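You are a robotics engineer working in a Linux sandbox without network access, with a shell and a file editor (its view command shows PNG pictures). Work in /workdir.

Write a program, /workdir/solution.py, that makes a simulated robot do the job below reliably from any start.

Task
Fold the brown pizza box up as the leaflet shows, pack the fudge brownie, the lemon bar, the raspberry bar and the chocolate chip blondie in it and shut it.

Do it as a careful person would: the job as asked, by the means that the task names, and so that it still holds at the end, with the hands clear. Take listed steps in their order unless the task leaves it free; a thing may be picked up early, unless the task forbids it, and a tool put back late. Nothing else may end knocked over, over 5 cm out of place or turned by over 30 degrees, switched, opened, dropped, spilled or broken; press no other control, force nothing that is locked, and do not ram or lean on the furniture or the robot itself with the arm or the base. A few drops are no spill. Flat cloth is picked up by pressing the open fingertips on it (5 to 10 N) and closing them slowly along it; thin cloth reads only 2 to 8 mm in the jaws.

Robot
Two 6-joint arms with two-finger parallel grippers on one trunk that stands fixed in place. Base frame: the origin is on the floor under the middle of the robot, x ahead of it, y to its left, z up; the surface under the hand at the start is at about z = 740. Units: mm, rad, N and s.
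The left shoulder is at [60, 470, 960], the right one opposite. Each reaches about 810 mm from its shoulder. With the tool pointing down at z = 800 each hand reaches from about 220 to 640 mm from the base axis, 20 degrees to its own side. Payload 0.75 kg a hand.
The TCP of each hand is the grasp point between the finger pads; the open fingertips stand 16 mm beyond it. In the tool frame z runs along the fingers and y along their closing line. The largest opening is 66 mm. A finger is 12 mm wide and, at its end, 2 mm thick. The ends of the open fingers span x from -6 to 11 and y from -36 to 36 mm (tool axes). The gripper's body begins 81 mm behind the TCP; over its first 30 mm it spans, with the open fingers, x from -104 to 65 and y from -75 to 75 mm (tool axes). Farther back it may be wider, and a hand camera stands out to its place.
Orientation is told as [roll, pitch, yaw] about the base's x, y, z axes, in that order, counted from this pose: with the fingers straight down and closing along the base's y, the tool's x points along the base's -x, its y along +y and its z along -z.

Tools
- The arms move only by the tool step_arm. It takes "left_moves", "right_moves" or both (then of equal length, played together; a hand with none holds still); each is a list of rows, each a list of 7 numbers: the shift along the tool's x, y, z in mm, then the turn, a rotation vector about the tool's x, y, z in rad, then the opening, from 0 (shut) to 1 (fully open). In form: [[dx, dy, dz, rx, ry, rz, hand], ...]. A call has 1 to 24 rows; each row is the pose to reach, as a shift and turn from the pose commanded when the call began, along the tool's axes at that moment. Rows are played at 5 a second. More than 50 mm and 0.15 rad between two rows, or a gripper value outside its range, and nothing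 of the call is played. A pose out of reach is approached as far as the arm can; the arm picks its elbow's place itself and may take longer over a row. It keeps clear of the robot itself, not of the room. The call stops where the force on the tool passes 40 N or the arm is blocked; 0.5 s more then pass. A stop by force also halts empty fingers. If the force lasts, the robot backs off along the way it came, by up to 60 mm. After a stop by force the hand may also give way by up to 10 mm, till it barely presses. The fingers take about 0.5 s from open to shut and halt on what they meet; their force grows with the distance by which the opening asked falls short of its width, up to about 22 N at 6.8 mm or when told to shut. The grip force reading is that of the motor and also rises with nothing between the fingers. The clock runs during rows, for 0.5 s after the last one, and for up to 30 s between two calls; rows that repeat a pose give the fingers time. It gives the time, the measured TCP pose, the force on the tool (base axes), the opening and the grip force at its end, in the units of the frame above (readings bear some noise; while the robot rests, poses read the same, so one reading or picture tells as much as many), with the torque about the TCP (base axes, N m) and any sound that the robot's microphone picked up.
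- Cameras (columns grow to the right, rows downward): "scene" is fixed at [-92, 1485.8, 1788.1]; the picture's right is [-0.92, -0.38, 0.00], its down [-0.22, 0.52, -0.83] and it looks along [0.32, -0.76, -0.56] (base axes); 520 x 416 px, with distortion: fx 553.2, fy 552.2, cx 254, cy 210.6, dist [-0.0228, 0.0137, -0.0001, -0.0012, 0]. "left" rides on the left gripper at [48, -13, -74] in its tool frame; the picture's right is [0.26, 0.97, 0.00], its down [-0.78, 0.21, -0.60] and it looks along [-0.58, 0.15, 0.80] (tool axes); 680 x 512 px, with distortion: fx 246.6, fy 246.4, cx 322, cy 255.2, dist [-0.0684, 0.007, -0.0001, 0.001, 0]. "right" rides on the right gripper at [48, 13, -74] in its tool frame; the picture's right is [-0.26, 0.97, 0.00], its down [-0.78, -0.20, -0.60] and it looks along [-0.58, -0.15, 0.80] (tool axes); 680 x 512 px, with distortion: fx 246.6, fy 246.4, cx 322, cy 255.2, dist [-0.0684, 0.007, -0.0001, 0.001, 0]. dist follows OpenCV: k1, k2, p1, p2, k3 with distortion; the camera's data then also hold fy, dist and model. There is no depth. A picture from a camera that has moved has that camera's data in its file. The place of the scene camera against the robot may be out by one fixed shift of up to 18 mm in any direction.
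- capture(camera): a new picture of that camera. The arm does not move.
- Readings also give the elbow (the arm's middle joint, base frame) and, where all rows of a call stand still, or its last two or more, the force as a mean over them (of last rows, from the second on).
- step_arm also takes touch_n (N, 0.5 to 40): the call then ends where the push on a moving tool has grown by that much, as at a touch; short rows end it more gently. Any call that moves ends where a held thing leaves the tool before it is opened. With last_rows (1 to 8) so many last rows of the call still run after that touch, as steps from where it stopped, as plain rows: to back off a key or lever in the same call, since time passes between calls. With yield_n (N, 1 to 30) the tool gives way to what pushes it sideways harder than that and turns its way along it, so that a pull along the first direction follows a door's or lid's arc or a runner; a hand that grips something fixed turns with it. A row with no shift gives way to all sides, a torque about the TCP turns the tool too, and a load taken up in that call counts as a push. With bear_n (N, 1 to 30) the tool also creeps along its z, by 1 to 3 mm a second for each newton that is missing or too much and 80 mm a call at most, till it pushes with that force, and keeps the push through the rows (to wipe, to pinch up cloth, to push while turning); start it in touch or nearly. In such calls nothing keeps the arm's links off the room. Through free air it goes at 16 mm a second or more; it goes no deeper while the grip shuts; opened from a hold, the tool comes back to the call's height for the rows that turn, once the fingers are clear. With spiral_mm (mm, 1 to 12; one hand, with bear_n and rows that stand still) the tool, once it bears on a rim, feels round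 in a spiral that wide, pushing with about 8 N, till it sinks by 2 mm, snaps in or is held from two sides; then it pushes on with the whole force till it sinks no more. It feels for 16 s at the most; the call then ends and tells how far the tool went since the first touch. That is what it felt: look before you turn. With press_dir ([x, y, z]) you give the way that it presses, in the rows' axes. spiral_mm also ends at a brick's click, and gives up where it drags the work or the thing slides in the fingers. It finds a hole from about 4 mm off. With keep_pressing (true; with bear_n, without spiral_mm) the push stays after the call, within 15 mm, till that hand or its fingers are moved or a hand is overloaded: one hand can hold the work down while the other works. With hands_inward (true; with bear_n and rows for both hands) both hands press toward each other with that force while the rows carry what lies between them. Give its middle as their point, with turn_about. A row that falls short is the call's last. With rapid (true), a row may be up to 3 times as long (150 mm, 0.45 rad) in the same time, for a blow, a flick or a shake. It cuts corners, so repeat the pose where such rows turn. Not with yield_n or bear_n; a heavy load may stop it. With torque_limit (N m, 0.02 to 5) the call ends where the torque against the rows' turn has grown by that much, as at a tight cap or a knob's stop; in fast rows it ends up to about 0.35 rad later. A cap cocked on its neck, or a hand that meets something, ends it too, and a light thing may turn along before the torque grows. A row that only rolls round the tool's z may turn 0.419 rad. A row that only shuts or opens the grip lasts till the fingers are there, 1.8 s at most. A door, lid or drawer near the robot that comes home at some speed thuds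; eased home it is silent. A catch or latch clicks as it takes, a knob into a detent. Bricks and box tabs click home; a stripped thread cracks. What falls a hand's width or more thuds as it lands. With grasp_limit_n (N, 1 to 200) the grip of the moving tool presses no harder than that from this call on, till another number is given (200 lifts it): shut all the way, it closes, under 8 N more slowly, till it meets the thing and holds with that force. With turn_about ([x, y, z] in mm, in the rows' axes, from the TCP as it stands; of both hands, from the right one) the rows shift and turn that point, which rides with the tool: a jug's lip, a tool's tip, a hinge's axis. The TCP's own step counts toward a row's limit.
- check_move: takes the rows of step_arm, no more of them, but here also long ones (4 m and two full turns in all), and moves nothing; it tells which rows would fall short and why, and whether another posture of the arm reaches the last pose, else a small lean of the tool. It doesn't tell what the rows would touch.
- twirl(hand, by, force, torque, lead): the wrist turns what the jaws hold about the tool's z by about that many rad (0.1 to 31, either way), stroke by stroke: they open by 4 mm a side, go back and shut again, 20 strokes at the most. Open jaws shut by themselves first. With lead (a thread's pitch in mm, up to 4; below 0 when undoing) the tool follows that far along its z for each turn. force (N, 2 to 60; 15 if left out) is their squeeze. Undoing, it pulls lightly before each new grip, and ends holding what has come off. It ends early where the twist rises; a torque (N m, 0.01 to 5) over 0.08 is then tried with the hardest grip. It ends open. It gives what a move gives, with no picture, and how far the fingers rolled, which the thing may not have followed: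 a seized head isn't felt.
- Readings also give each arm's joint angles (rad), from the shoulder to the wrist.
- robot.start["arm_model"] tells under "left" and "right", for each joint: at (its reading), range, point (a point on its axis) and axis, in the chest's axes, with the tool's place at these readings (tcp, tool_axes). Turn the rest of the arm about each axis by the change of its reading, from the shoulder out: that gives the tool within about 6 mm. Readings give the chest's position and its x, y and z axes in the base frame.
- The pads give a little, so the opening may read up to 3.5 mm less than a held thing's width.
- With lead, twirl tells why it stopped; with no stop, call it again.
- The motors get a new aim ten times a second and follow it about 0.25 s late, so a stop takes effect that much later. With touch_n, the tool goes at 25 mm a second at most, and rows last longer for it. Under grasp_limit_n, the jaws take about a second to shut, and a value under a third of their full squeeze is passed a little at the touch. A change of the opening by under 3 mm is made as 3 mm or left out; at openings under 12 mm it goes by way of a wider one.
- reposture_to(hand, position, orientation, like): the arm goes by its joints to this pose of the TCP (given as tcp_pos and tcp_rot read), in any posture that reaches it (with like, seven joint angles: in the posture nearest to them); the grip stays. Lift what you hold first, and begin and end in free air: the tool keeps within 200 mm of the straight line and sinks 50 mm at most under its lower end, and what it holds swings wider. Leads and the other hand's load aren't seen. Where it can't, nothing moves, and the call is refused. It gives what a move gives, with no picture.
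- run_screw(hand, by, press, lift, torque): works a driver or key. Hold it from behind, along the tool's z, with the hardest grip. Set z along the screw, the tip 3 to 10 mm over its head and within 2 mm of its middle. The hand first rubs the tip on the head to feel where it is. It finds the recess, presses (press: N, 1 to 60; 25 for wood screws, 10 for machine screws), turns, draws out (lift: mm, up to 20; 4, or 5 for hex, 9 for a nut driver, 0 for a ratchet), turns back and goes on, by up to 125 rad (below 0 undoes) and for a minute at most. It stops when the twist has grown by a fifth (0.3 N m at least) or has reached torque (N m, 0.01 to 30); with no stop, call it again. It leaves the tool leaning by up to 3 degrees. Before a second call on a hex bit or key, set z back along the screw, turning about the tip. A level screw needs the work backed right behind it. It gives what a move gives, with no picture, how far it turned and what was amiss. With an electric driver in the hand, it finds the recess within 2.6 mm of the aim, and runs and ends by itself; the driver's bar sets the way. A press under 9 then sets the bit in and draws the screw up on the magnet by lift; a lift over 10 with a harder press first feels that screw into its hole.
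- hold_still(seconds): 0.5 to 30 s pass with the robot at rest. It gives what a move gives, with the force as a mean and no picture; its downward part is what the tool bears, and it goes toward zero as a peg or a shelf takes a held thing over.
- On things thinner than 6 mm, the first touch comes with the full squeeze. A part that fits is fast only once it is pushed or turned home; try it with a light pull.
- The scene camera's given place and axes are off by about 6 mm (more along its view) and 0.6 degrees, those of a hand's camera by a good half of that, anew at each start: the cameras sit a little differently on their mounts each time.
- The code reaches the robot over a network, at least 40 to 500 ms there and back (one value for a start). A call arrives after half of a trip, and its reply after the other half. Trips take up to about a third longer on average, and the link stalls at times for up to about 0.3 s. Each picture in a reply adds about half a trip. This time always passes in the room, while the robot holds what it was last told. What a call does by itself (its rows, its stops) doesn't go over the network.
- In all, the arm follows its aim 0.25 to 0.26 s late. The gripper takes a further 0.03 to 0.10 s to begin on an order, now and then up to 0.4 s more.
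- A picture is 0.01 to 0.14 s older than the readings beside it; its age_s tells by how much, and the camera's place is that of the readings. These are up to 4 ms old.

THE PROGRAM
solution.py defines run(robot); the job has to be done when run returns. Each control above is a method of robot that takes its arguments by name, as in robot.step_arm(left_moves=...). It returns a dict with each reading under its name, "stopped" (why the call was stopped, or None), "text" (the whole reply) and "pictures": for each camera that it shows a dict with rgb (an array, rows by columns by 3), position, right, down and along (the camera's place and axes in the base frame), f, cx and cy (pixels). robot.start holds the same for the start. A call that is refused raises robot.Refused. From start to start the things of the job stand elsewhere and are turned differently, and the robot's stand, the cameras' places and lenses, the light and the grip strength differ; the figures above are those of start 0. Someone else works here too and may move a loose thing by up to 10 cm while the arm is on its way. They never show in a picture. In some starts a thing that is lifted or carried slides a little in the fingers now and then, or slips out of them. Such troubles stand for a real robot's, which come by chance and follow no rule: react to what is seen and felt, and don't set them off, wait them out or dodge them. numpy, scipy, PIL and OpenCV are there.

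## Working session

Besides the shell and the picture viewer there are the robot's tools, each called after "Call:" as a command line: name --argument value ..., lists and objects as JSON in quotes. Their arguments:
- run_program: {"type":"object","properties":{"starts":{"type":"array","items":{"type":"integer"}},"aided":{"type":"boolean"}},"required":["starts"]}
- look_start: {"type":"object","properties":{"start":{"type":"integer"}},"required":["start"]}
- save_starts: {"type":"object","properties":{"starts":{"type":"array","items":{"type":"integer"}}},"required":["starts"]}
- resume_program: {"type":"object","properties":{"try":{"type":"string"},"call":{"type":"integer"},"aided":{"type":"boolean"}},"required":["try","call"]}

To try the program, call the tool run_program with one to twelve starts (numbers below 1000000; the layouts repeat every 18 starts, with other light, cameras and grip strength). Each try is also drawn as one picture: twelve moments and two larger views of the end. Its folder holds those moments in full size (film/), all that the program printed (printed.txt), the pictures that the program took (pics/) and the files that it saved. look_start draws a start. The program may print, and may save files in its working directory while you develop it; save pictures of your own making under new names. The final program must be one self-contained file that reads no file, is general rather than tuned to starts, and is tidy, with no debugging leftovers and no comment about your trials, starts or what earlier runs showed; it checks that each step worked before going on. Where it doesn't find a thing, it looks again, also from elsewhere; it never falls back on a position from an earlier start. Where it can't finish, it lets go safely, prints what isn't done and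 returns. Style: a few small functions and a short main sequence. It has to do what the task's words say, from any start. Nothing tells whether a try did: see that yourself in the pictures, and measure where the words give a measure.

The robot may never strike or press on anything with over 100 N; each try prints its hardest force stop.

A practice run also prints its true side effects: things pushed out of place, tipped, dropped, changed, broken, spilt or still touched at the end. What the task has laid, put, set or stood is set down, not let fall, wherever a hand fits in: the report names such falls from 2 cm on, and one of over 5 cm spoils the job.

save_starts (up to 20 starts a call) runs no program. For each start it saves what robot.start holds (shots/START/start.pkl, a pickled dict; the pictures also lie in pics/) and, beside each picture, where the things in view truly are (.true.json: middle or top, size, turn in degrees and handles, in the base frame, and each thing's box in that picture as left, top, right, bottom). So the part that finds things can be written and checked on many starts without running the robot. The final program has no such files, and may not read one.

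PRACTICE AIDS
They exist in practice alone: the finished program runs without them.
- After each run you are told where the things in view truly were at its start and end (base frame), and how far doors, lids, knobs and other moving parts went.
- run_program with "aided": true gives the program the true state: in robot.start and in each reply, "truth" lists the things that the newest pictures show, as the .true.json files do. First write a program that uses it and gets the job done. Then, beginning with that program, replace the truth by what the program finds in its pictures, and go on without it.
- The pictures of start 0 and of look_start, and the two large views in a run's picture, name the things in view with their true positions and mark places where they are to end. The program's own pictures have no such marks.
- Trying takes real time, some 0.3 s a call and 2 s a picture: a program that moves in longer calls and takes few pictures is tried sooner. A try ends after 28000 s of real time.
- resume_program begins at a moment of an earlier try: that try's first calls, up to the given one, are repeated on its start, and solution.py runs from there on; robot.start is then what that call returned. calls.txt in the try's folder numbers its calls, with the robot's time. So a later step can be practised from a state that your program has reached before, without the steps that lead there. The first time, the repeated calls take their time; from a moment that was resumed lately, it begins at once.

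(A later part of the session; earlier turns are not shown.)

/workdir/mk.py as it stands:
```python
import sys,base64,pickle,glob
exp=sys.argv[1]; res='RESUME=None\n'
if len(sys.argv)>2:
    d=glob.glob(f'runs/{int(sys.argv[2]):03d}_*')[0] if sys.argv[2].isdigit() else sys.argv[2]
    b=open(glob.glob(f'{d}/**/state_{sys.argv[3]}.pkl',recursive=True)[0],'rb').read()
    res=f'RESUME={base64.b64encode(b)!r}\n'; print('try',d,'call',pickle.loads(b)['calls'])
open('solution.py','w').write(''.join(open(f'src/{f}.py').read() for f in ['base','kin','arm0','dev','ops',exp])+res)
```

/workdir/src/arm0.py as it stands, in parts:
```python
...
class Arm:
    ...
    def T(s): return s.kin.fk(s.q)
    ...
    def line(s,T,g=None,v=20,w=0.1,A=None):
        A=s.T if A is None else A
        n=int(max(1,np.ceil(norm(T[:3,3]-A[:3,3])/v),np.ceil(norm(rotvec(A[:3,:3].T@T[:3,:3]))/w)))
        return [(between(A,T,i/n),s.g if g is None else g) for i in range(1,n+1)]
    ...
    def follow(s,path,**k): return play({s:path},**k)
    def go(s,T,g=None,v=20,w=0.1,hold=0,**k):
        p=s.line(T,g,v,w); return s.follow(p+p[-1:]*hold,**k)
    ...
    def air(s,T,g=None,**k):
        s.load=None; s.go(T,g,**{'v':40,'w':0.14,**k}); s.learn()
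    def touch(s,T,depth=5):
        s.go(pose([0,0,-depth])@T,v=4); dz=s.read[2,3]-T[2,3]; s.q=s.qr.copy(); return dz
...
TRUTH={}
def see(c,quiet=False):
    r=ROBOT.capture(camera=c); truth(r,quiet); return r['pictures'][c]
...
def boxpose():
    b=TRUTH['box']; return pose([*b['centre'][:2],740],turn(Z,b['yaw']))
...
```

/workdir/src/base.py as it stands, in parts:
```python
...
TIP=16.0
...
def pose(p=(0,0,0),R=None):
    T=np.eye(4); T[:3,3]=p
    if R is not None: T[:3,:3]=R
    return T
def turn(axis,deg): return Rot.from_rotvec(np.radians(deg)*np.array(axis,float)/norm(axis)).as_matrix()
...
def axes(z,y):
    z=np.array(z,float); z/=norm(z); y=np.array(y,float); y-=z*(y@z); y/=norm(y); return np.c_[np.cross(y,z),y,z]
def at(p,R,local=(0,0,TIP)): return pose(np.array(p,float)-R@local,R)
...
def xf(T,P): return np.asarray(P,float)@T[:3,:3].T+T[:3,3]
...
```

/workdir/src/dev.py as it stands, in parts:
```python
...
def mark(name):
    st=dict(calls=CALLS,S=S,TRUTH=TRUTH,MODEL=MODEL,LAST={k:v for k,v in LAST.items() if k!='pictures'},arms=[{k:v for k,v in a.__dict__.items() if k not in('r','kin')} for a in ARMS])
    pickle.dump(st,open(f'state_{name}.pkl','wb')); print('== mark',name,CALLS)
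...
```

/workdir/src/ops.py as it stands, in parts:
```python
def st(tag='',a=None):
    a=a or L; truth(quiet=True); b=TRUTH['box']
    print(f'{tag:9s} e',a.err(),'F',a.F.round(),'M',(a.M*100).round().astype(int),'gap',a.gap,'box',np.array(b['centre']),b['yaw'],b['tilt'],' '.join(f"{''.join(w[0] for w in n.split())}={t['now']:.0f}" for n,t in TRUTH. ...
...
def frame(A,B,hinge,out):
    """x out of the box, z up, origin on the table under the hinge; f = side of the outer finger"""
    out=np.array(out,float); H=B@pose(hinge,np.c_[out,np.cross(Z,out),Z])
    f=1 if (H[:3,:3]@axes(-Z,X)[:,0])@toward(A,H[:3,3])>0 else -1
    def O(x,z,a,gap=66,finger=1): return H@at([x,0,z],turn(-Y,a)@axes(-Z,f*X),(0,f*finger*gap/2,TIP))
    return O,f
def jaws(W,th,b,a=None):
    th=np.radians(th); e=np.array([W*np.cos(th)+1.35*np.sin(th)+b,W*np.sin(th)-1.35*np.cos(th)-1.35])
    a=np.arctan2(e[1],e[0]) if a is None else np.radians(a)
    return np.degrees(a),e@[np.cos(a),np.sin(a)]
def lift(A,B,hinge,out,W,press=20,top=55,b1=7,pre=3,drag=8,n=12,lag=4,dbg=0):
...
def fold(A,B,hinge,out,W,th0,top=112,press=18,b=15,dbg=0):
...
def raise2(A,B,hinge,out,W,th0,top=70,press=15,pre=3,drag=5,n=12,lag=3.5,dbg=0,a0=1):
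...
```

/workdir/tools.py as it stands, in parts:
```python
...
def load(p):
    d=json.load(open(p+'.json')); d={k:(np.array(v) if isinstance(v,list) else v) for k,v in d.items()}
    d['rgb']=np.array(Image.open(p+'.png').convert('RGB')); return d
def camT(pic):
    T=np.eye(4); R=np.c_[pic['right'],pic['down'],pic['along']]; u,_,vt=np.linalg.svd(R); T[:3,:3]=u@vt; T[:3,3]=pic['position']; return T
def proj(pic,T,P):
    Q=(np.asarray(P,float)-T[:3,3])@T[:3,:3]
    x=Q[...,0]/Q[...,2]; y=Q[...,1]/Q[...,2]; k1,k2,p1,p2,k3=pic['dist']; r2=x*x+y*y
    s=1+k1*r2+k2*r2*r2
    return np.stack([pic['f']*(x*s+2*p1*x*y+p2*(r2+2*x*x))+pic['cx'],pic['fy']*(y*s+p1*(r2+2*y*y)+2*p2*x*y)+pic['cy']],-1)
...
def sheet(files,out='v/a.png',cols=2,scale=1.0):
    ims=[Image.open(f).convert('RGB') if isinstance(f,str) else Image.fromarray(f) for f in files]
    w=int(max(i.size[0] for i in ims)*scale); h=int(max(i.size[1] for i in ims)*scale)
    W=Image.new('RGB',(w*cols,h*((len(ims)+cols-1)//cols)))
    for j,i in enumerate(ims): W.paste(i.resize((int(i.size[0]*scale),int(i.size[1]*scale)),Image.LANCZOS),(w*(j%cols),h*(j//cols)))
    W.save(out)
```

View /workdir/v/a.png

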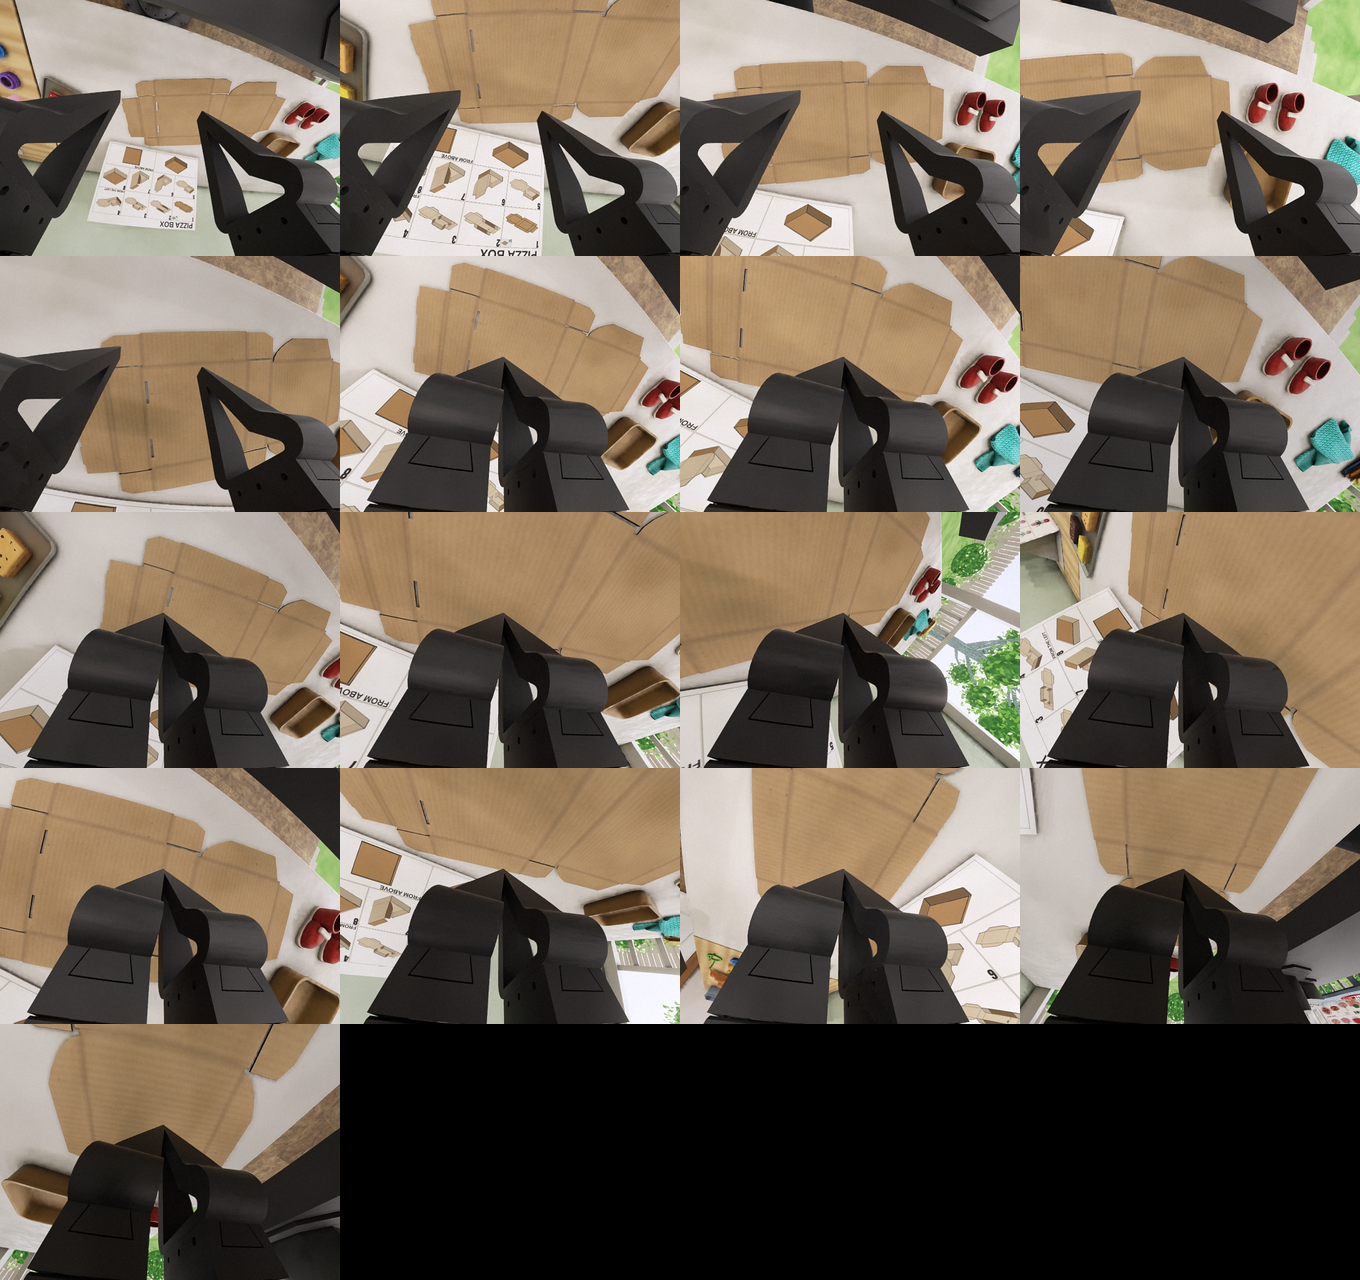

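```bash
cd /workdir && cat > top.py <<'E'
from tools import *
from PIL import ImageDraw
ims=[]
for s in range(18):
    acc=np.zeros((700//3+1,1300//3+1,3)); W=np.zeros(acc.shape[:2])+1e-12
    Xs,Ys=np.meshgrid(800-np.arange(acc.shape[0])*3.,850-np.arange(acc.shape[1])*3.,indexing='ij'); P=np.stack([Xs,Ys,Xs*0+742],-1)
    for c,w0 in (('scene',1),('left',3),('right',3)):
        p=load(f'shots/{s}/pics/000_{c}'); T=camT(p); uv=proj(p,T,P).astype(np.float32); Q=(P-T[:3,3])@T[:3,:3]
        im=cv2.remap(p['rgb'],uv[...,0],uv[...,1],cv2.INTER_LINEAR).astype(float)
        ok=(Q[...,2]>0)&(np.hypot(Q[...,0],Q[...,1])<2*Q[...,2])&(uv[...,0]>0)&(uv[...,1]>0)&(uv[...,0]<p['rgb'].shape[1]-1)&(uv[...,1]<p['rgb'].shape[0]-1)
        w=ok*np.where(im.max(-1)>75,1,1e-4)*(1 if c=='scene' else 1e-2)
        acc+=im*w[...,None]; W+=w
    I=Image.fromarray((acc/W[...,None]).astype(np.uint8)); d=ImageDraw.Draw(I); f=lambda x,y:((850-y)/3,(800-x)/3)
    for sy in (470,-470): d.ellipse([*f(60+598,sy+598),*f(60-598,sy-598)],outline='blue')
    d.ellipse([*f(60+700,-470+700),*f(60-700,-470-700)],outline='cyan')
    for x in range(200,800,100): d.line([f(x,850),f(x,830)],fill='red'); d.text(f(x+10,828),str(x),fill='red')
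    for y in range(-400,900,200): d.line([f(100,y),f(125,y)],fill='red'); d.text(f(160,y),str(y),fill='red')
    d.text((200,2),str(s),fill='red'); ims.append(np.array(I))
sheet(ims,'v/a.png',3)
E
python top.py
```

```text
(no output)
```

View /workdir/v/a.png

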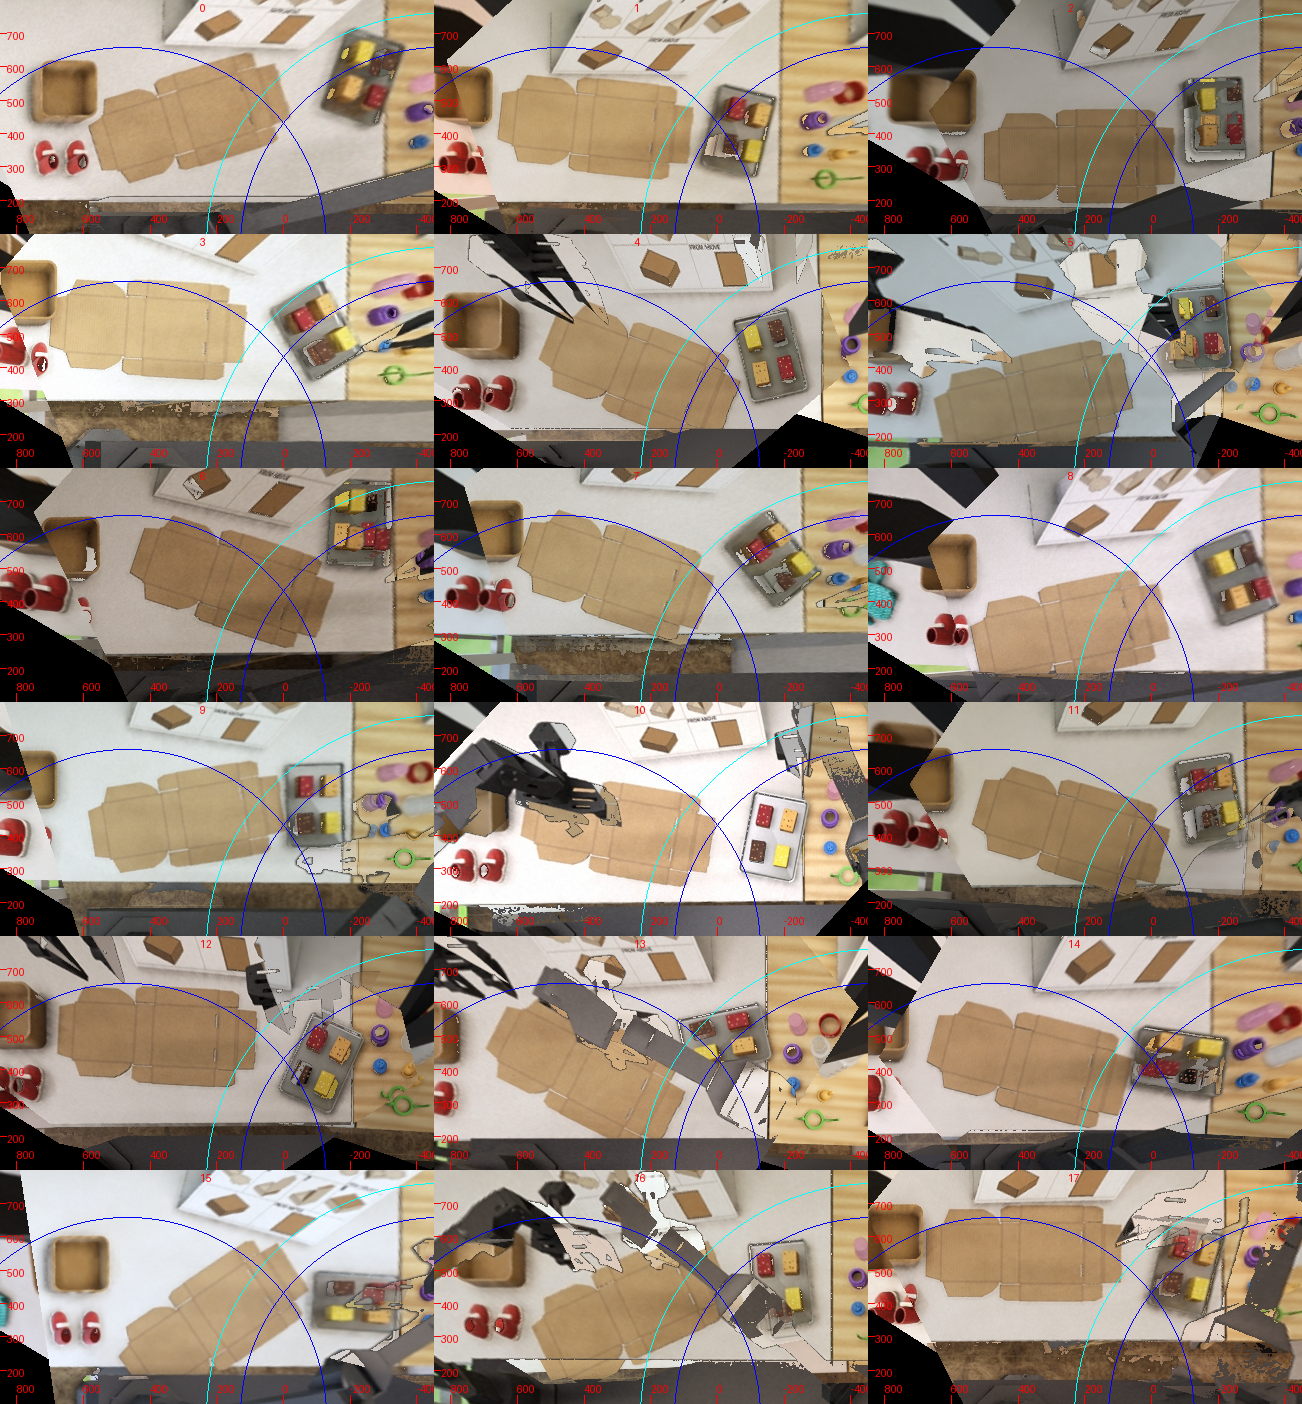

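```bash
cd /workdir
cat >> src/ops.py <<'E'
def now(n):
    return TRUTH[n]['now']
def look(A=None):
    see((A or L).h,True)
def over(A,B,hinge,out,th,top=137,dwell=2,r=24,mis=0,back=None):
    O,f=frame(A,B,hinge,out)
    W=lambda th,r,mis=0: O(r*np.cos(np.radians(th)),1.35+r*np.sin(np.radians(th)),th-90+mis,0)
    A.air(pose([0,0,50])@W(th,70,mis),g=0.6); A.air(W(th,70,mis)); A.air(W(th,r,mis),v=10); A.go(W(th,r,mis),g=0,hold=2); st('grasp',A)
    A.follow([(W(u,r,mis*(top-u)/(top-th)),0) for u in np.linspace(th,top,14)[1:]]); st('top',A)
    for i in range(dwell): ROBOT.hold_still(seconds=30)
    back=back or 0.585*(top-15)+5*dwell
    A.follow([(W(u,r),0) for u in np.linspace(top,back,10)])
    A.go(A.T,g=0.4,hold=1); A.air(A.T@pose([0,0,-60])); st('free',A)
def drag(A,B,point,shift,press=12):
    R_=B[:3,:3]@axes(-Z,Y); p=xf(B,[*point,2.7]); T=at(p,R_)
    A.air(pose([0,0,50])@T,g=1); A.air(pose([0,0,10])@T); dz=A.touch(T); T=pose([0,0,dz])@T
    A.load=(-press*Z,(0,0,TIP)); A.go(T,hold=1); A.load=(-press*Z+0.5*press*np.r_[shift,0]/norm(shift),(0,0,TIP)); A.go(pose([*shift,0])@T,v=10); st('drag',A)
    A.load=None; A.go(pose([0,0,10])@A.T); A.air(pose([0,0,50])@A.T)
E
cat > src/e2.py <<'E'
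def side(name,hinge,out,W=53):
    for i in range(6):
        look(); th=now(name); B=boxpose(); print('>>',name,th)
        if th<8: lift(L,B,hinge,out,W,top=40,b1=9,drag=6,n=10)
        elif th<28: raise2(L,B,hinge,out,W,th,top=70)
        elif th<54: fold(L,B,hinge,out,W,th,top=115)
        else: break
def main():
    R.air(at([330,-300,1000],axes(-Z,Y)))
    side('left side',[-91.4,0,0],-X); mark('l1')
    over(L,boxpose(),[-91.4,0,0],-X,now('left side')); look(); mark('l2')
E
python mk.py e2
```

```text
(no output)
```

Call:
run_program --starts '[0]' --aided true

```text
start 0: the program crashed; ended at 113 s after 81 calls; force stops 0; side effects: bake box left side is still touched; picture: runs/024_start0/film.png
truly, at the start (base frame, mm): brown pizza box middle [458.0, 199.0, 741.0], turned 17.0 degrees; fudge brownie middle [595.0, -283.0, 754.0], turned 74.0 degrees; brown pizza box inside top [457.0, 201.0, 743.0], turned 17.0 degrees; lemon bar middle [619.0, -213.0, 754.0], turned 72.0 degrees; raspberry bar middle [491.0, -247.0, 754.0], turned 70.0 degrees; chocolate chip blondie middle [515.0, -177.0, 754.0], turned 68.0 degrees; brown pizza box left front ear middle [380.0, 48.0, 741.0], turned to -0.0 degrees (shut 90.0, open 0.0); brown pizza box left side middle [345.0, 165.0, 741.0], turned to 0.0 degrees (shut 90.0, open 0.0); brown pizza box front wall middle [493.0, 81.0, 741.0], turned to -0.0 degrees (shut 90.0, open 0.0); brown pizza box left back ear middle [309.0, 282.0, 741.0], turned to 0.0 degrees (shut 90.0, open 0.0); brown pizza box wall top middle [502.0, 52.0, 741.0], turned to -0.0 degrees (shut 90.0, open 0.0); brown pizza box inner wall middle [510.0, 24.0, 741.0], turned to -0.0 degrees (shut 90.0, open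 0.0); air vent middle [360.0, -395.0, 751.0], turned -90.0 degrees; bottle collar middle [450.0, -395.0, 752.0], turned -90.0 degrees; small baking sheet middle [555.0, -230.0, 746.0], turned 71.0 degrees; brown pizza box back wall middle [422.0, 317.0, 741.0], turned to -0.0 degrees (shut 90.0, open 0.0)
truly, at the end (base frame, mm): brown pizza box middle [521.0, 219.0, 742.0], turned 17.0 degrees; fudge brownie middle [595.0, -283.0, 754.0], turned 74.0 degrees; brown pizza box inside top [521.0, 221.0, 743.0], turned 17.0 degrees; lemon bar middle [619.0, -213.0, 754.0], turned 72.0 degrees; raspberry bar middle [491.0, -247.0, 754.0], turned 70.0 degrees; chocolate chip blondie middle [515.0, -177.0, 754.0], turned 68.0 degrees; brown pizza box left side middle [419.0, 187.0, 763.0], turned to 52.9 degrees (shut 90.0, open 0.0); brown pizza box left back ear middle [383.0, 305.0, 763.0], turned to 0.0 degrees (shut 90.0, open 0.0); brown pizza box left front ear middle [455.0, 70.0, 763.0], turned to -0.0 degrees (shut 90.0, open 0.0); brown pizza box back wall middle [485.0, 337.0, 742.0], turned to -0.1 degrees (shut 90.0, open 0.0); brown pizza box front wall middle [558.0, 101.0, 742.0], turned to 0.1 degrees (shut 90.0, open 0.0); brown pizza box wall top middle [566.0, 73.0, 742.0], turned to -0.0 degrees (shut 90.0, open 0.0); brown pizza box inner wall middle [575.0, 45.0, 742.0], turned to -0.0 degrees (shut 90.0, open 0.0); brown pizza box right side middle [634.0, 254.0, 742.0], turned to 0.1 degrees (shut 90.0, open 0.0); brown pizza box left lid wing middle [346.0, 421.0, 742.0], turned to 0.1 degrees (shut 90.0, open 0.0); brown pizza box right back ear middle [598.0, 371.0, 742.0], turned to 0.0 degrees (shut 90.0, open 0.0)
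truly, parts that move: brown pizza box left front ear turns from 90 (shut) to 0 (open) degrees: -0 at the start, -0 to -0 on the way, -0 at the end; brown pizza box left side turns from 90 (shut) to 0 (open) degrees: 0 at the start, 0 to 107.4 on the way, 52.9 at the end; brown pizza box front wall turns from 90 (shut) to 0 (open) degrees: -0 at the start, -0 to 0.3 on the way, 0.1 at the end; brown pizza box left back ear turns from 90 (shut) to 0 (open) degrees: 0 at the start, 0 to 0 on the way, 0 at the end; brown pizza box wall top turns from 90 (shut) to 0 (open) degrees: -0 at the start, -0 to -0 on the way, -0 at the end; brown pizza box inner wall turns from 90 (shut) to 0 (open) degrees: -0 at the start, -0 to -0 on the way, -0 at the end; brown pizza box back wall turns from 90 (shut) to 0 (open) degrees: -0 at the start, -0.1 to 0.1 on the way, -0.1 at the end; brown pizza box right side turns from 90 (shut) to 0 (open) degrees: 0 at the start, 0 to 0.1 on the way, 0.1 at the end
 e [-0.6 -0.2  0.1] F [ 2. -2. 15.] M [ 11 -60 -12] gap 64.9 box [487. 210. 741.] 17.0 0 ls=16
lift      e [-4.  -3.4 -0.8] F [-13.   4.  25.] M [ -6 -25   0] gap 48.5 box [500. 212. 741.] 16.0 0 ls=59 rfe=1
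back      e [-1.2 -0.5  0.7] F [ 4. -5.  4.] M [  4 -10  -5] gap 65.3 box [506. 214. 741.] 17.0 0 ls=31 rfe=1
free      e [ 0. -0. -0.] F [-1.  0. -2.] M [-6 -7  0] gap 65.5 box [506. 214. 742.] 17.0 0 ls=31 rfe=1
>> left side 30.6
dz -0.46298843771330667
fold      e [-6.  -2.1  1. ] F [-13.   4.  29.] M [ 29 -11   6] gap 15.0 box [512. 217. 741.] 17.0 0 ls=97
back      e [2.7 1.2 0.3] F [ 5. -4.  4.] M [10  5 -4] gap 45.8 box [521. 220. 741.] 17.0 0 ls=48
free      e [ 0. -0. -0.] F [-0.  0. -2.] M [-5 -8  1] gap 45.4 box [520. 220. 742.] 17.0 0 ls=48
>> left side 48.4
dz -0.5629884377133294
fold      e [-7.   0.2  1.2] F [-14.   9.  29.] M [ 15 -18  10] gap 16.7 box [515. 220. 741.] 17.0 0 ls=107
back      e [-1.5  1.9  0.6] F [ 5. -4.  4.] M [ 6 -6 -3] gap 45.1 box [522. 220. 741.] 17.0 0 ls=53
free      e [ 0.  0. -0.] F [-0.  1. -2.] M [-4 -9  0] gap 44.7 box [521. 221. 742.] 17.0 0 ls=53
== mark l1 77
grasp     e [ 0.4  0.2 -1. ] F [-1.  2. -1.] M [-14   0  -7] gap 2.0 box [521. 219. 742.] 17.0 0 ls=53
Traceback (most recent call last):
  File "solution.py", line 148, in run
    main()
    ~~~~^^
  File "solution.py", line 240, in main
    over(L,boxpose(),[-91.4,0,0],-X,now('left side')); look(); mark('l2')
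    ~~~~^^^^^^^^^^^^^^^^^^^^^^^^^^^^^^^^^^^^^^^^^^^^^
  File "solution.py", line 220, in over
    A.follow([(W(u,r,mis*(top-u)/(top-th)),0) for u in np.linspace(th,top,14)[1:]]); st('top',A)
    ~~~~~~~~^^^^^^^^^^^^^^^^^^^^^^^^^^^^^^^^^^^^^^^^^^^^^^^^^^^^^^^^^^^^^^^^^^^^^^^
  File "solution.py", line 87, in follow
    def follow(s,path,**k): return play({s:path},**k)
                                   ~~~~^^^^^^^^^^^^^^
  File "solution.py", line 97, in play
    A={a:a.aims(p) for a,p in paths.items()}; n=max(map(len,A.values()))
         ~~~~~~^^^
  File "solution.py", line 79, in aims
    if e>0.5: raise RuntimeError(f'{s.h} unreachable {T[:3,3]} {e} {q}')
              ^^^^^^^^^^^^^^^^^^^^^^^^^^^^^^^^^^^^^^^^^^^^^^^^^^^^^^^^^^
RuntimeError: left unreachable [461.6 202.8 768.6] 5.815570439113835 [ 0.4  1.2  0.7  0.5  1.9 -0.9]
```

```bash
cd /workdir && cat >> src/ops.py <<'E'
def clamp(A,B,hinge,out,W,th0,b=7,press=8):
    """inner tip in the crease, close the jaws upright"""
    O,f=frame(A,B,hinge,out)
    A.air(O(-b,70,0,66,-1),g=1); A.air(O(-b,12,0,66,-1)); dz=A.touch(O(-b,2.7,0,66,-1))
    O,f=frame(A,pose([0,0,dz])@B,hinge,out)
    A.load=(-press*Z,(0,-30*f,TIP)); A.go(A.T,hold=1)
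    d0=b+W*np.cos(np.radians(th0))+3
    A.follow([(O(-b,2.7,0,d,-1),d/66) for d in np.linspace(d0,20,8)]); st('half',A)
    A.load=None
    A.follow([(O(-b+(b-1.35)*t,2.7+3*t,0,20-17.3*t,-1),20*(1-t)/66) for t in np.linspace(0.2,1,5)]+[(O(0,5.7,0,0),0)]*2); st('clamp',A)
    return pose([0,0,dz])@B
def slide(A,B,B2):
    D=B2@inv(B); T=A.T; A.go(D@T,v=15,w=0.05); st('slide',A); return B2
def bend(A,B,hinge,out,top=137,dwell=2,r=4.4,back=None):
    O,f=frame(A,B,hinge,out)
    W=lambda th,r: O(r*np.cos(np.radians(th)),1.35+r*np.sin(np.radians(th)),th-90,0)
    A.follow([(W(u,r),0) for u in np.linspace(90,top,10)[1:]]); st('top',A)
    for i in range(dwell): ROBOT.hold_still(seconds=30)
    A.follow([(W(u,r),0) for u in np.linspace(top,back or 90,10)]); st('up',A)
def let_go(A):
    A.go(A.T,g=0.35,hold=1); A.air(A.T@pose([0,0,-70])); st('free',A)
def place(B,x,y,yaw): return pose([x,y,B[2,3]],turn(Z,yaw))
E
cat > src/e2.py <<'E'
def side(name,hinge,out,W=53,to=None,to2=None,top=137,dwell=2):
    for i in range(6):
        look(); th=now(name); B=boxpose(); print('>>',name,th)
        if th<8: lift(L,B,hinge,out,W,top=40,b1=9,drag=6,n=10)
        elif th<28: raise2(L,B,hinge,out,W,th,top=70)
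        else: break
    B=clamp(L,B,hinge,out,W,th)
    if to: B=slide(L,B,place(B,*to))
    bend(L,B,hinge,out,top,dwell)
    if to2: B=slide(L,B,place(B,*to2))
    let_go(L); look()
def main():
    R.air(at([330,-300,1000],axes(-Z,Y)))
    side('left side',[-91.4,0,0],-X,to=(420,200,5),to2=(450,200,5)); mark('l1')
    side('right side',[91.4,0,0],X,to2=(420,200,5)); mark('r1')
E
python mk.py e2
```

```text
(no output)
```

Call:
run_program --starts '[0]' --aided true

```text
start 0: the program ran to its end; ended at 335 s after 152 calls; force stops 0; side effects: none; picture: runs/025_start0/film.png
truly, at the start (base frame, mm): brown pizza box middle [458.0, 199.0, 741.0], turned 17.0 degrees; fudge brownie middle [595.0, -283.0, 754.0], turned 74.0 degrees; brown pizza box inside top [457.0, 201.0, 743.0], turned 17.0 degrees; lemon bar middle [619.0, -213.0, 754.0], turned 72.0 degrees; raspberry bar middle [491.0, -247.0, 754.0], turned 70.0 degrees; chocolate chip blondie middle [515.0, -177.0, 754.0], turned 68.0 degrees; brown pizza box left front ear middle [380.0, 48.0, 741.0], turned to -0.0 degrees (shut 90.0, open 0.0); brown pizza box left side middle [345.0, 165.0, 741.0], turned to 0.0 degrees (shut 90.0, open 0.0); brown pizza box front wall middle [493.0, 81.0, 741.0], turned to -0.0 degrees (shut 90.0, open 0.0); brown pizza box left back ear middle [309.0, 282.0, 741.0], turned to 0.0 degrees (shut 90.0, open 0.0); brown pizza box wall top middle [502.0, 52.0, 741.0], turned to -0.0 degrees (shut 90.0, open 0.0); brown pizza box inner wall middle [510.0, 24.0, 741.0], turned to -0.0 degrees (shut 90.0, open 0.0); air vent middle [360.0, -395.0, 751.0], turned -90.0 degrees; bottle collar middle [450.0, -395.0, 752.0], turned -90.0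 degrees; small baking sheet middle [555.0, -230.0, 746.0], turned 71.0 degrees; brown pizza box back wall middle [422.0, 317.0, 741.0], turned to -0.0 degrees (shut 90.0, open 0.0)
truly, at the end (base frame, mm): brown pizza box middle [372.0, 201.0, 742.0], turned 5.0 degrees; fudge brownie middle [595.0, -283.0, 754.0], turned 74.0 degrees; brown pizza box inside top [372.0, 203.0, 743.0], turned 5.0 degrees; lemon bar middle [619.0, -213.0, 754.0], turned 72.0 degrees; raspberry bar middle [491.0, -247.0, 754.0], turned 70.0 degrees; chocolate chip blondie middle [515.0, -177.0, 754.0], turned 68.0 degrees; brown pizza box right side middle [490.0, 211.0, 741.0], turned to -0.0 degrees (shut 90.0, open 0.0); brown pizza box right front ear middle [500.0, 89.0, 742.0], turned to 0.3 degrees (shut 90.0, open 0.0); brown pizza box right back ear middle [480.0, 333.0, 742.0], turned to 0.2 degrees (shut 90.0, open 0.0); brown pizza box front wall middle [383.0, 78.0, 741.0], turned to -0.0 degrees (shut 90.0, open 0.0); brown pizza box back wall middle [362.0, 324.0, 741.0], turned to -0.0 degrees (shut 90.0, open 0.0); brown pizza box wall top middle [385.0, 48.0, 742.0], turned to 0.0 degrees (shut 90.0, open 0.0); brown pizza box inner wall middle [388.0, 19.0, 742.0], turned to 0.0 degrees (shut 90.0, open 0.0); brown pizza box left side middle [276.0, 193.0, 768.0], turned to 78.2 degrees (shut 90.0, open 0.0); box leaflet middle [758.0, 147.0, 873.0], turned -91.0 degrees; brown pizza box right lid wing middle [459.0, 454.0, 742.0], turned to 0.5 degrees (shut 90.0, open 0.0)
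truly, parts that move: brown pizza box left front ear turns from 90 (shut) to 0 (open) degrees: -0 at the start, -0 to -0 on the way, -0 at the end; brown pizza box left side turns from 90 (shut) to 0 (open) degrees: 0 at the start, 0 to 132.7 on the way, 78.2 at the end; brown pizza box front wall turns from 90 (shut) to 0 (open) degrees: -0 at the start, -0 to 0.2 on the way, -0 at the end; brown pizza box left back ear turns from 90 (shut) to 0 (open) degrees: 0 at the start, 0 to 0 on the way, -0 at the end; brown pizza box wall top turns from 90 (shut) to 0 (open) degrees: -0 at the start, -0 to -0 on the way, 0 at the end; brown pizza box inner wall turns from 90 (shut) to 0 (open) degrees: -0 at the start, -0 to -0 on the way, 0 at the end; brown pizza box back wall turns from 90 (shut) to 0 (open) degrees: -0 at the start, -0 to 0.2 on the way, -0 at the end; brown pizza box right side turns from 90 (shut) to 0 (open) degrees: 0 at the start, 0 to 1.3 on the way, -0 at the end
78961372493177
edge      e [0.6 0.2 0.8] F [ 2. -1. -2.] M [ -5 -10  -1] gap 65.6 box [410. 200. 742.] 4.0 0 ls=78
pressed   e [-1.3  1.3 -0. ] F [10. -6. 12.] M [ 0 28 -5] gap 65.9 box [408. 200. 741.] 4.0 0 ls=78
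shut      e [-0.3  3.2  0.9] F [10. -4. 13.] M [-2 49 -4] gap 63.6 box [405. 201. 741.] 5.0 0 ls=78
lift      e [-4.3  7.1  0.5] F [ 7. -2. 13.] M [10 13  8] gap 59.4 box [398. 202. 741.] 5.0 0 ls=78
back      e [-3.9  2.7  0.4] F [-7.  5. 14.] M [  2  43 -12] gap 65.1 box [399. 201. 741.] 5.0 0 ls=78
free      e [ 0. -0. -0.] F [-1.  0. -2.] M [-3 -6 -4] gap 64.5 box [399. 201. 742.] 5.0 0 ls=78
>> right side 0.0
dz -0.36178961372490903
edge      e [ 2.5 -1.2  1.1] F [ 6. -4. -2.] M [ 9  7 -4] gap 66.0 box [397. 201. 742.] 5.0 0 ls=78
pressed   e [-0.1  0.2 -0.3] F [ 9. -5. 12.] M [-5 52 -5] gap 65.9 box [394. 201. 741.] 5.0 0 ls=78
shut      e [1.  1.2 1. ] F [ 6. -2. 11.] M [-15  24   0] gap 63.7 box [391. 202. 741.] 5.0 0 ls=78
lift      e [-1.5  5.1  0.7] F [ 4. -1. 13.] M [17 21  8] gap 59.7 box [386. 203. 741.] 5.0 0 ls=78
back      e [-1.3  0.6  0.4] F [-7.  5. 12.] M [ -3  38 -16] gap 65.3 box [387. 201. 741.] 5.0 0 ls=78
free      e [ 0. -0. -0.] F [-1. -0. -2.] M [ -2 -12   2] gap 64.7 box [387. 200. 742.] 5.0 0 ls=78
>> right side 0.0
dz -0.2617896137248863
edge      e [1.4 1.9 0.4] F [ 7. -4. -1.] M [5 7 3] gap 64.9 box [383. 201. 742.] 5.0 0 ls=78
pressed   e [ 0.   3.  -0.3] F [ 9. -4. 13.] M [ 0 55 -5] gap 65.5 box [382. 201. 741.] 5.0 0 ls=78
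shut      e [0.4 4.5 1. ] F [11. -3. 14.] M [-3 53  0] gap 64.7 box [380. 201. 741.] 5.0 0 ls=78
lift      e [-4.7  8.3  0.2] F [ 7. -2. 12.] M [16 15  9] gap 59.0 box [371. 203. 741.] 5.0 0 ls=78
back      e [-5.3  3.   0. ] F [-9.  6. 16.] M [  2  52 -16] gap 65.0 box [371. 200. 741.] 5.0 0 ls=78
free      e [ 0.  0. -0.] F [-1.  0. -2.] M [ -4 -12  -1] gap 64.3 box [371. 200. 742.] 5.0 0 ls=78
half      e [2.  1.8 0.4] F [ 6. -3.  4.] M [ 2 14  1] gap 19.6 box [372. 201. 741.] 5.0 0 ls=78
clamp     e [ 0.6 -0.1 -0.9] F [ 5. -3. -2.] M [ 4 10 -1] gap 0.0 box [372. 201. 742.] 5.0 0 ls=78
top       e [ 1.5 -0.5  0.4] F [ 0. -1.  1.] M [-4 12 -1] gap 0.0 box [372. 201. 742.] 5.0 0 ls=78
up        e [-0.9 -0.1 -0.5] F [-4.  2.  1.] M [-4 -4 -1] gap 0.0 box [372. 201. 742.] 5.0 0 ls=78
slide     e [-1.4 -0.5 -0.6] F [-5.  3.  2.] M [-4 -8  1] gap 0.0 box [372. 201. 742.] 5.0 0 ls=78
free      e [ 0. -0. -0.] F [ 0.  0. -2.] M [ 0 -8  0] gap 23.0 box [372. 201. 742.] 5.0 0 ls=78
== mark r1 152
```

```bash
cd /workdir && head -42 $(ls -d runs/* | tail -1)/printed.txt
```

```text
  box [458.0, 199.0, 741.0] 17.0 tilt 0 {}
>> left side 0.0
dz -0.36178961372490903
edge      e [-4.6 -4.4  0.5] F [-7.  2.  6.] M [-8 27  1] gap 66.0 box [458. 199. 741.] 17.0 0 
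pressed   e [-3.9 -3.1 -0.4] F [ 2. -5. 18.] M [-19  46  16] gap 65.5 box [458. 199. 742.] 17.0 0 
pressed   e [-4.3 -3.   0.1] F [-2. -3. 19.] M [ 16 -63  -8] gap 65.6 box [458. 199. 741.] 17.0 0 
shut      e [-7.  -3.4 -0.3] F [-4. -2. 23.] M [ 29 -65   6] gap 64.8 box [458. 199. 741.] 17.0 0 
lift      e [-8.9 -5.5  1.4] F [-15.   3.  30.] M [ 15 -53   1] gap 61.0 box [459. 199. 741.] 17.0 0 ls=41
back      e [-2.4 -2.1  0.1] F [ 3. -5.  5.] M [ 10 -11 -13] gap 65.7 box [465. 202. 741.] 17.0 0 ls=16
free      e [ 0.  0. -0.] F [-1.  0. -2.] M [-7 -1  2] gap 66.0 box [465. 203. 742.] 17.0 0 ls=16
>> left side 15.7
edge      e [ 0.7 -0.5 -0.3] F [-3.  2.  1.] M [-11  -9  -2] gap 66.0 box [469. 205. 741.] 18.0 0 ls=16
dz -0.07349253493259766
pressed   e [ 0.7 -0.2  0.1] F [-1.  0. 23.] M [ 39 -81   7] gap 65.8 box [471. 204. 741.] 18.0 0 ls=16
shut      e [-0.1 -2.  -0.1] F [ 1. -5. 16.] M [ 12 -58  -6] gap 64.5 box [471. 204. 741.] 18.0 0 ls=16
lift      e [-2.9 -3.4  0.5] F [-14.   5.  27.] M [ -1 -25  -3] gap 55.2 box [473. 206. 741.] 18.0 0 ls=70
back      e [-1.4 -2.1  0.3] F [ 2. -4.  6.] M [13  0  2] gap 64.8 box [475. 206. 741.] 18.0 0 ls=19
free      e [ 0. -0. -0.] F [ 0.  1. -2.] M [-5 -7  3] gap 63.9 box [475. 207. 742.] 18.0 0 ls=24
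>> left side 24.4
edge      e [-3.  -0.1 -0.6] F [-5.  2.  1.] M [-7 -6 -1] gap 64.2 box [476. 207. 742.] 18.0 0 ls=25
dz -0.27349253493264314
pressed   e [ 0.4 -0.2 -0.1] F [ 4. -4. 20.] M [ 42 -52  -9] gap 63.9 box [479. 206. 741.] 18.0 0 ls=25
shut      e [-3.7 -0.5 -0.1] F [ 2. -3. 16.] M [ 10 -55  -9] gap 64.1 box [477. 207. 741.] 18.0 0 ls=25
lift      e [-6.4 -3.6  0.3] F [-14.   4.  26.] M [  1 -30   2] gap 54.3 box [479. 208. 741.] 18.0 0 ls=70
back      e [-2.3 -0.1  0.2] F [ 4. -5.  5.] M [11 -9 -4] gap 63.6 box [484. 210. 741.] 18.0 0 ls=28
free      e [-0. -0. -0.] F [-1.  0. -2.] M [-5 -9  2] gap 63.7 box [484. 210. 742.] 18.0 0 ls=31
>> left side 30.9
   ! ['stopped in row 8 (left hand): the held thing left the tool; the commanded pose is now the measured one']
half      e [-0.  0. -0.] F [-2.  1.  4.] M [  0 -20   6] gap 20.5 box [485. 208. 741.] 18.0 0 ls=65
clamp     e [ 2.7 -1.5  0.9] F [-2.  0. -1.] M [  6 -17   5] gap 3.6 box [488. 208. 743.] 18.0 1 ls=82 rs=1
slide     e [ 5.5 -1.1 -0.1] F [ 2. -2. -1.] M [  1 -13   4] gap 3.6 box [426. 200. 743.] 6.0 1 ls=82 rs=1
top       e [ 5.4 -5.3  5.4] F [-5.  2. 10.] M [  35 -129    7] gap 13.4 box [431. 197. 741.] 6.0 0 ls=116 rs=1
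up        e [ 3.8 -0.7  0. ] F [ 2. -3. -1.] M [21  7 -1] gap 2.0 box [424. 199. 742.] 5.0 0 ls=89 rs=1
slide     e [ 2.6 -2.   0.9] F [-4.  2.  1.] M [ -6 -10   3] gap 2.0 box [453. 198. 742.] 5.0 0 ls=88 rs=1
free      e [ 0. -0. -0.] F [ 0.  0. -3.] M [-10  -9   3] gap 23.0 box [454. 198. 742.] 5.0 0 ls=79 rs=1
== mark l1 57
>> right side 1.2
dz -0.061789613724954506
edge      e [1.6 0.1 1.1] F [ 8. -4. -1.] M [ 5 10 -5] gap 65.7 box [451. 199. 741.] 5.0 0 ls=79 rs=1
pressed   e [ 0.3  1.  -0.5] F [11. -7. 11.] M [ -4   6 -10] gap 66.0 box [450. 199. 741.] 5.0 0 ls=79 rs=1
pressed   e [-0.1  1.7  0.3] F [10. -4. 14.] M [-3 64 -1] gap 65.9 box [449. 199. 741.] 5.0 0 ls=79 rs=1
shut      e [1.3 2.4 0.4] F [11. -4. 12.] M [-1 45  6] gap 64.8 box [447. 199. 741.] 5.0 0 ls=79 rs=1
```

```bash
cd /workdir
cat > src/e2.py <<'E'
def trial(A,hinge,out,W,press=20,G=6,e=3,push=0.5,top=14,rock=-2,drag=6,cmd=56,v=0):
    look(); B=boxpose(); O,f=frame(A,B,hinge,out); o=B[:3,:3]@out
    A.air(O(W+e,15,rock),g=1,grasp_limit_n=200); A.air(O(W+e,6,rock),v=5)
    dz=A.touch(O(W+e,0,rock)); O,f=frame(A,pose([0,0,dz])@B,hinge,out)
    A.load=(-press*Z,(0,0,TIP)); A.go(O(W+e,0,1.8),hold=1)
    if v: st('pressed')
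    b=66-W-e
    A.load=(-press*Z-push*press*o,(0,-20*f,TIP)); A.go(O(-b,2.7,1.8,66-e,-1),g=cmd/66,hold=3,grasp_limit_n=G)
    if v: st('shut'); print(LAST['left_grasp_force'])
    path=[]
    for t in np.linspace(0,1,9)[1:]:
        a,d=jaws(W,top*t,b); path.append((O(-b-drag*t,2.7,a+2.3,d,-1),cmd/66))
    A.load=(-press*Z-push*press*o,(0,-30*f,TIP)); A.follow(path); st(f'{press} {G} {e} {push}'); print(LAST['left_grasp_force'])
    A.load=(-8*Z,(0,-30*f,TIP)); A.go(O(-b-drag,2.7,4,d,-1)); A.load=None; A.go(pose([0,0,10])@A.T,g=1,grasp_limit_n=200); A.air(pose([0,0,20])@A.T)
def main():
    A=L; look(); B=boxpose(); A.air(pose([0,0,80])@A.T,g=1)
    O,f=frame(A,B,[91.4,0,0],X); A.air(O(56,100,0))
    trial(L,[91.4,0,0],X,53,v=1)
    trial(L,[91.4,0,0],X,53,G=10,v=1)
    trial(L,[91.4,0,0],X,53,G=3,v=1)
    drag(L,boxpose(),[0,0],[60,0],press=15)
    trial(L,[91.4,0,0],X,53,push=0,v=1)
    trial(L,[91.4,0,0],X,53,press=12)
    trial(L,[91.4,0,0],X,53,press=28)
    trial(L,[91.4,0,0],X,53,e=6)
E
python mk.py e2 25 l1
```

```text
try runs/025_start0 call 57
```

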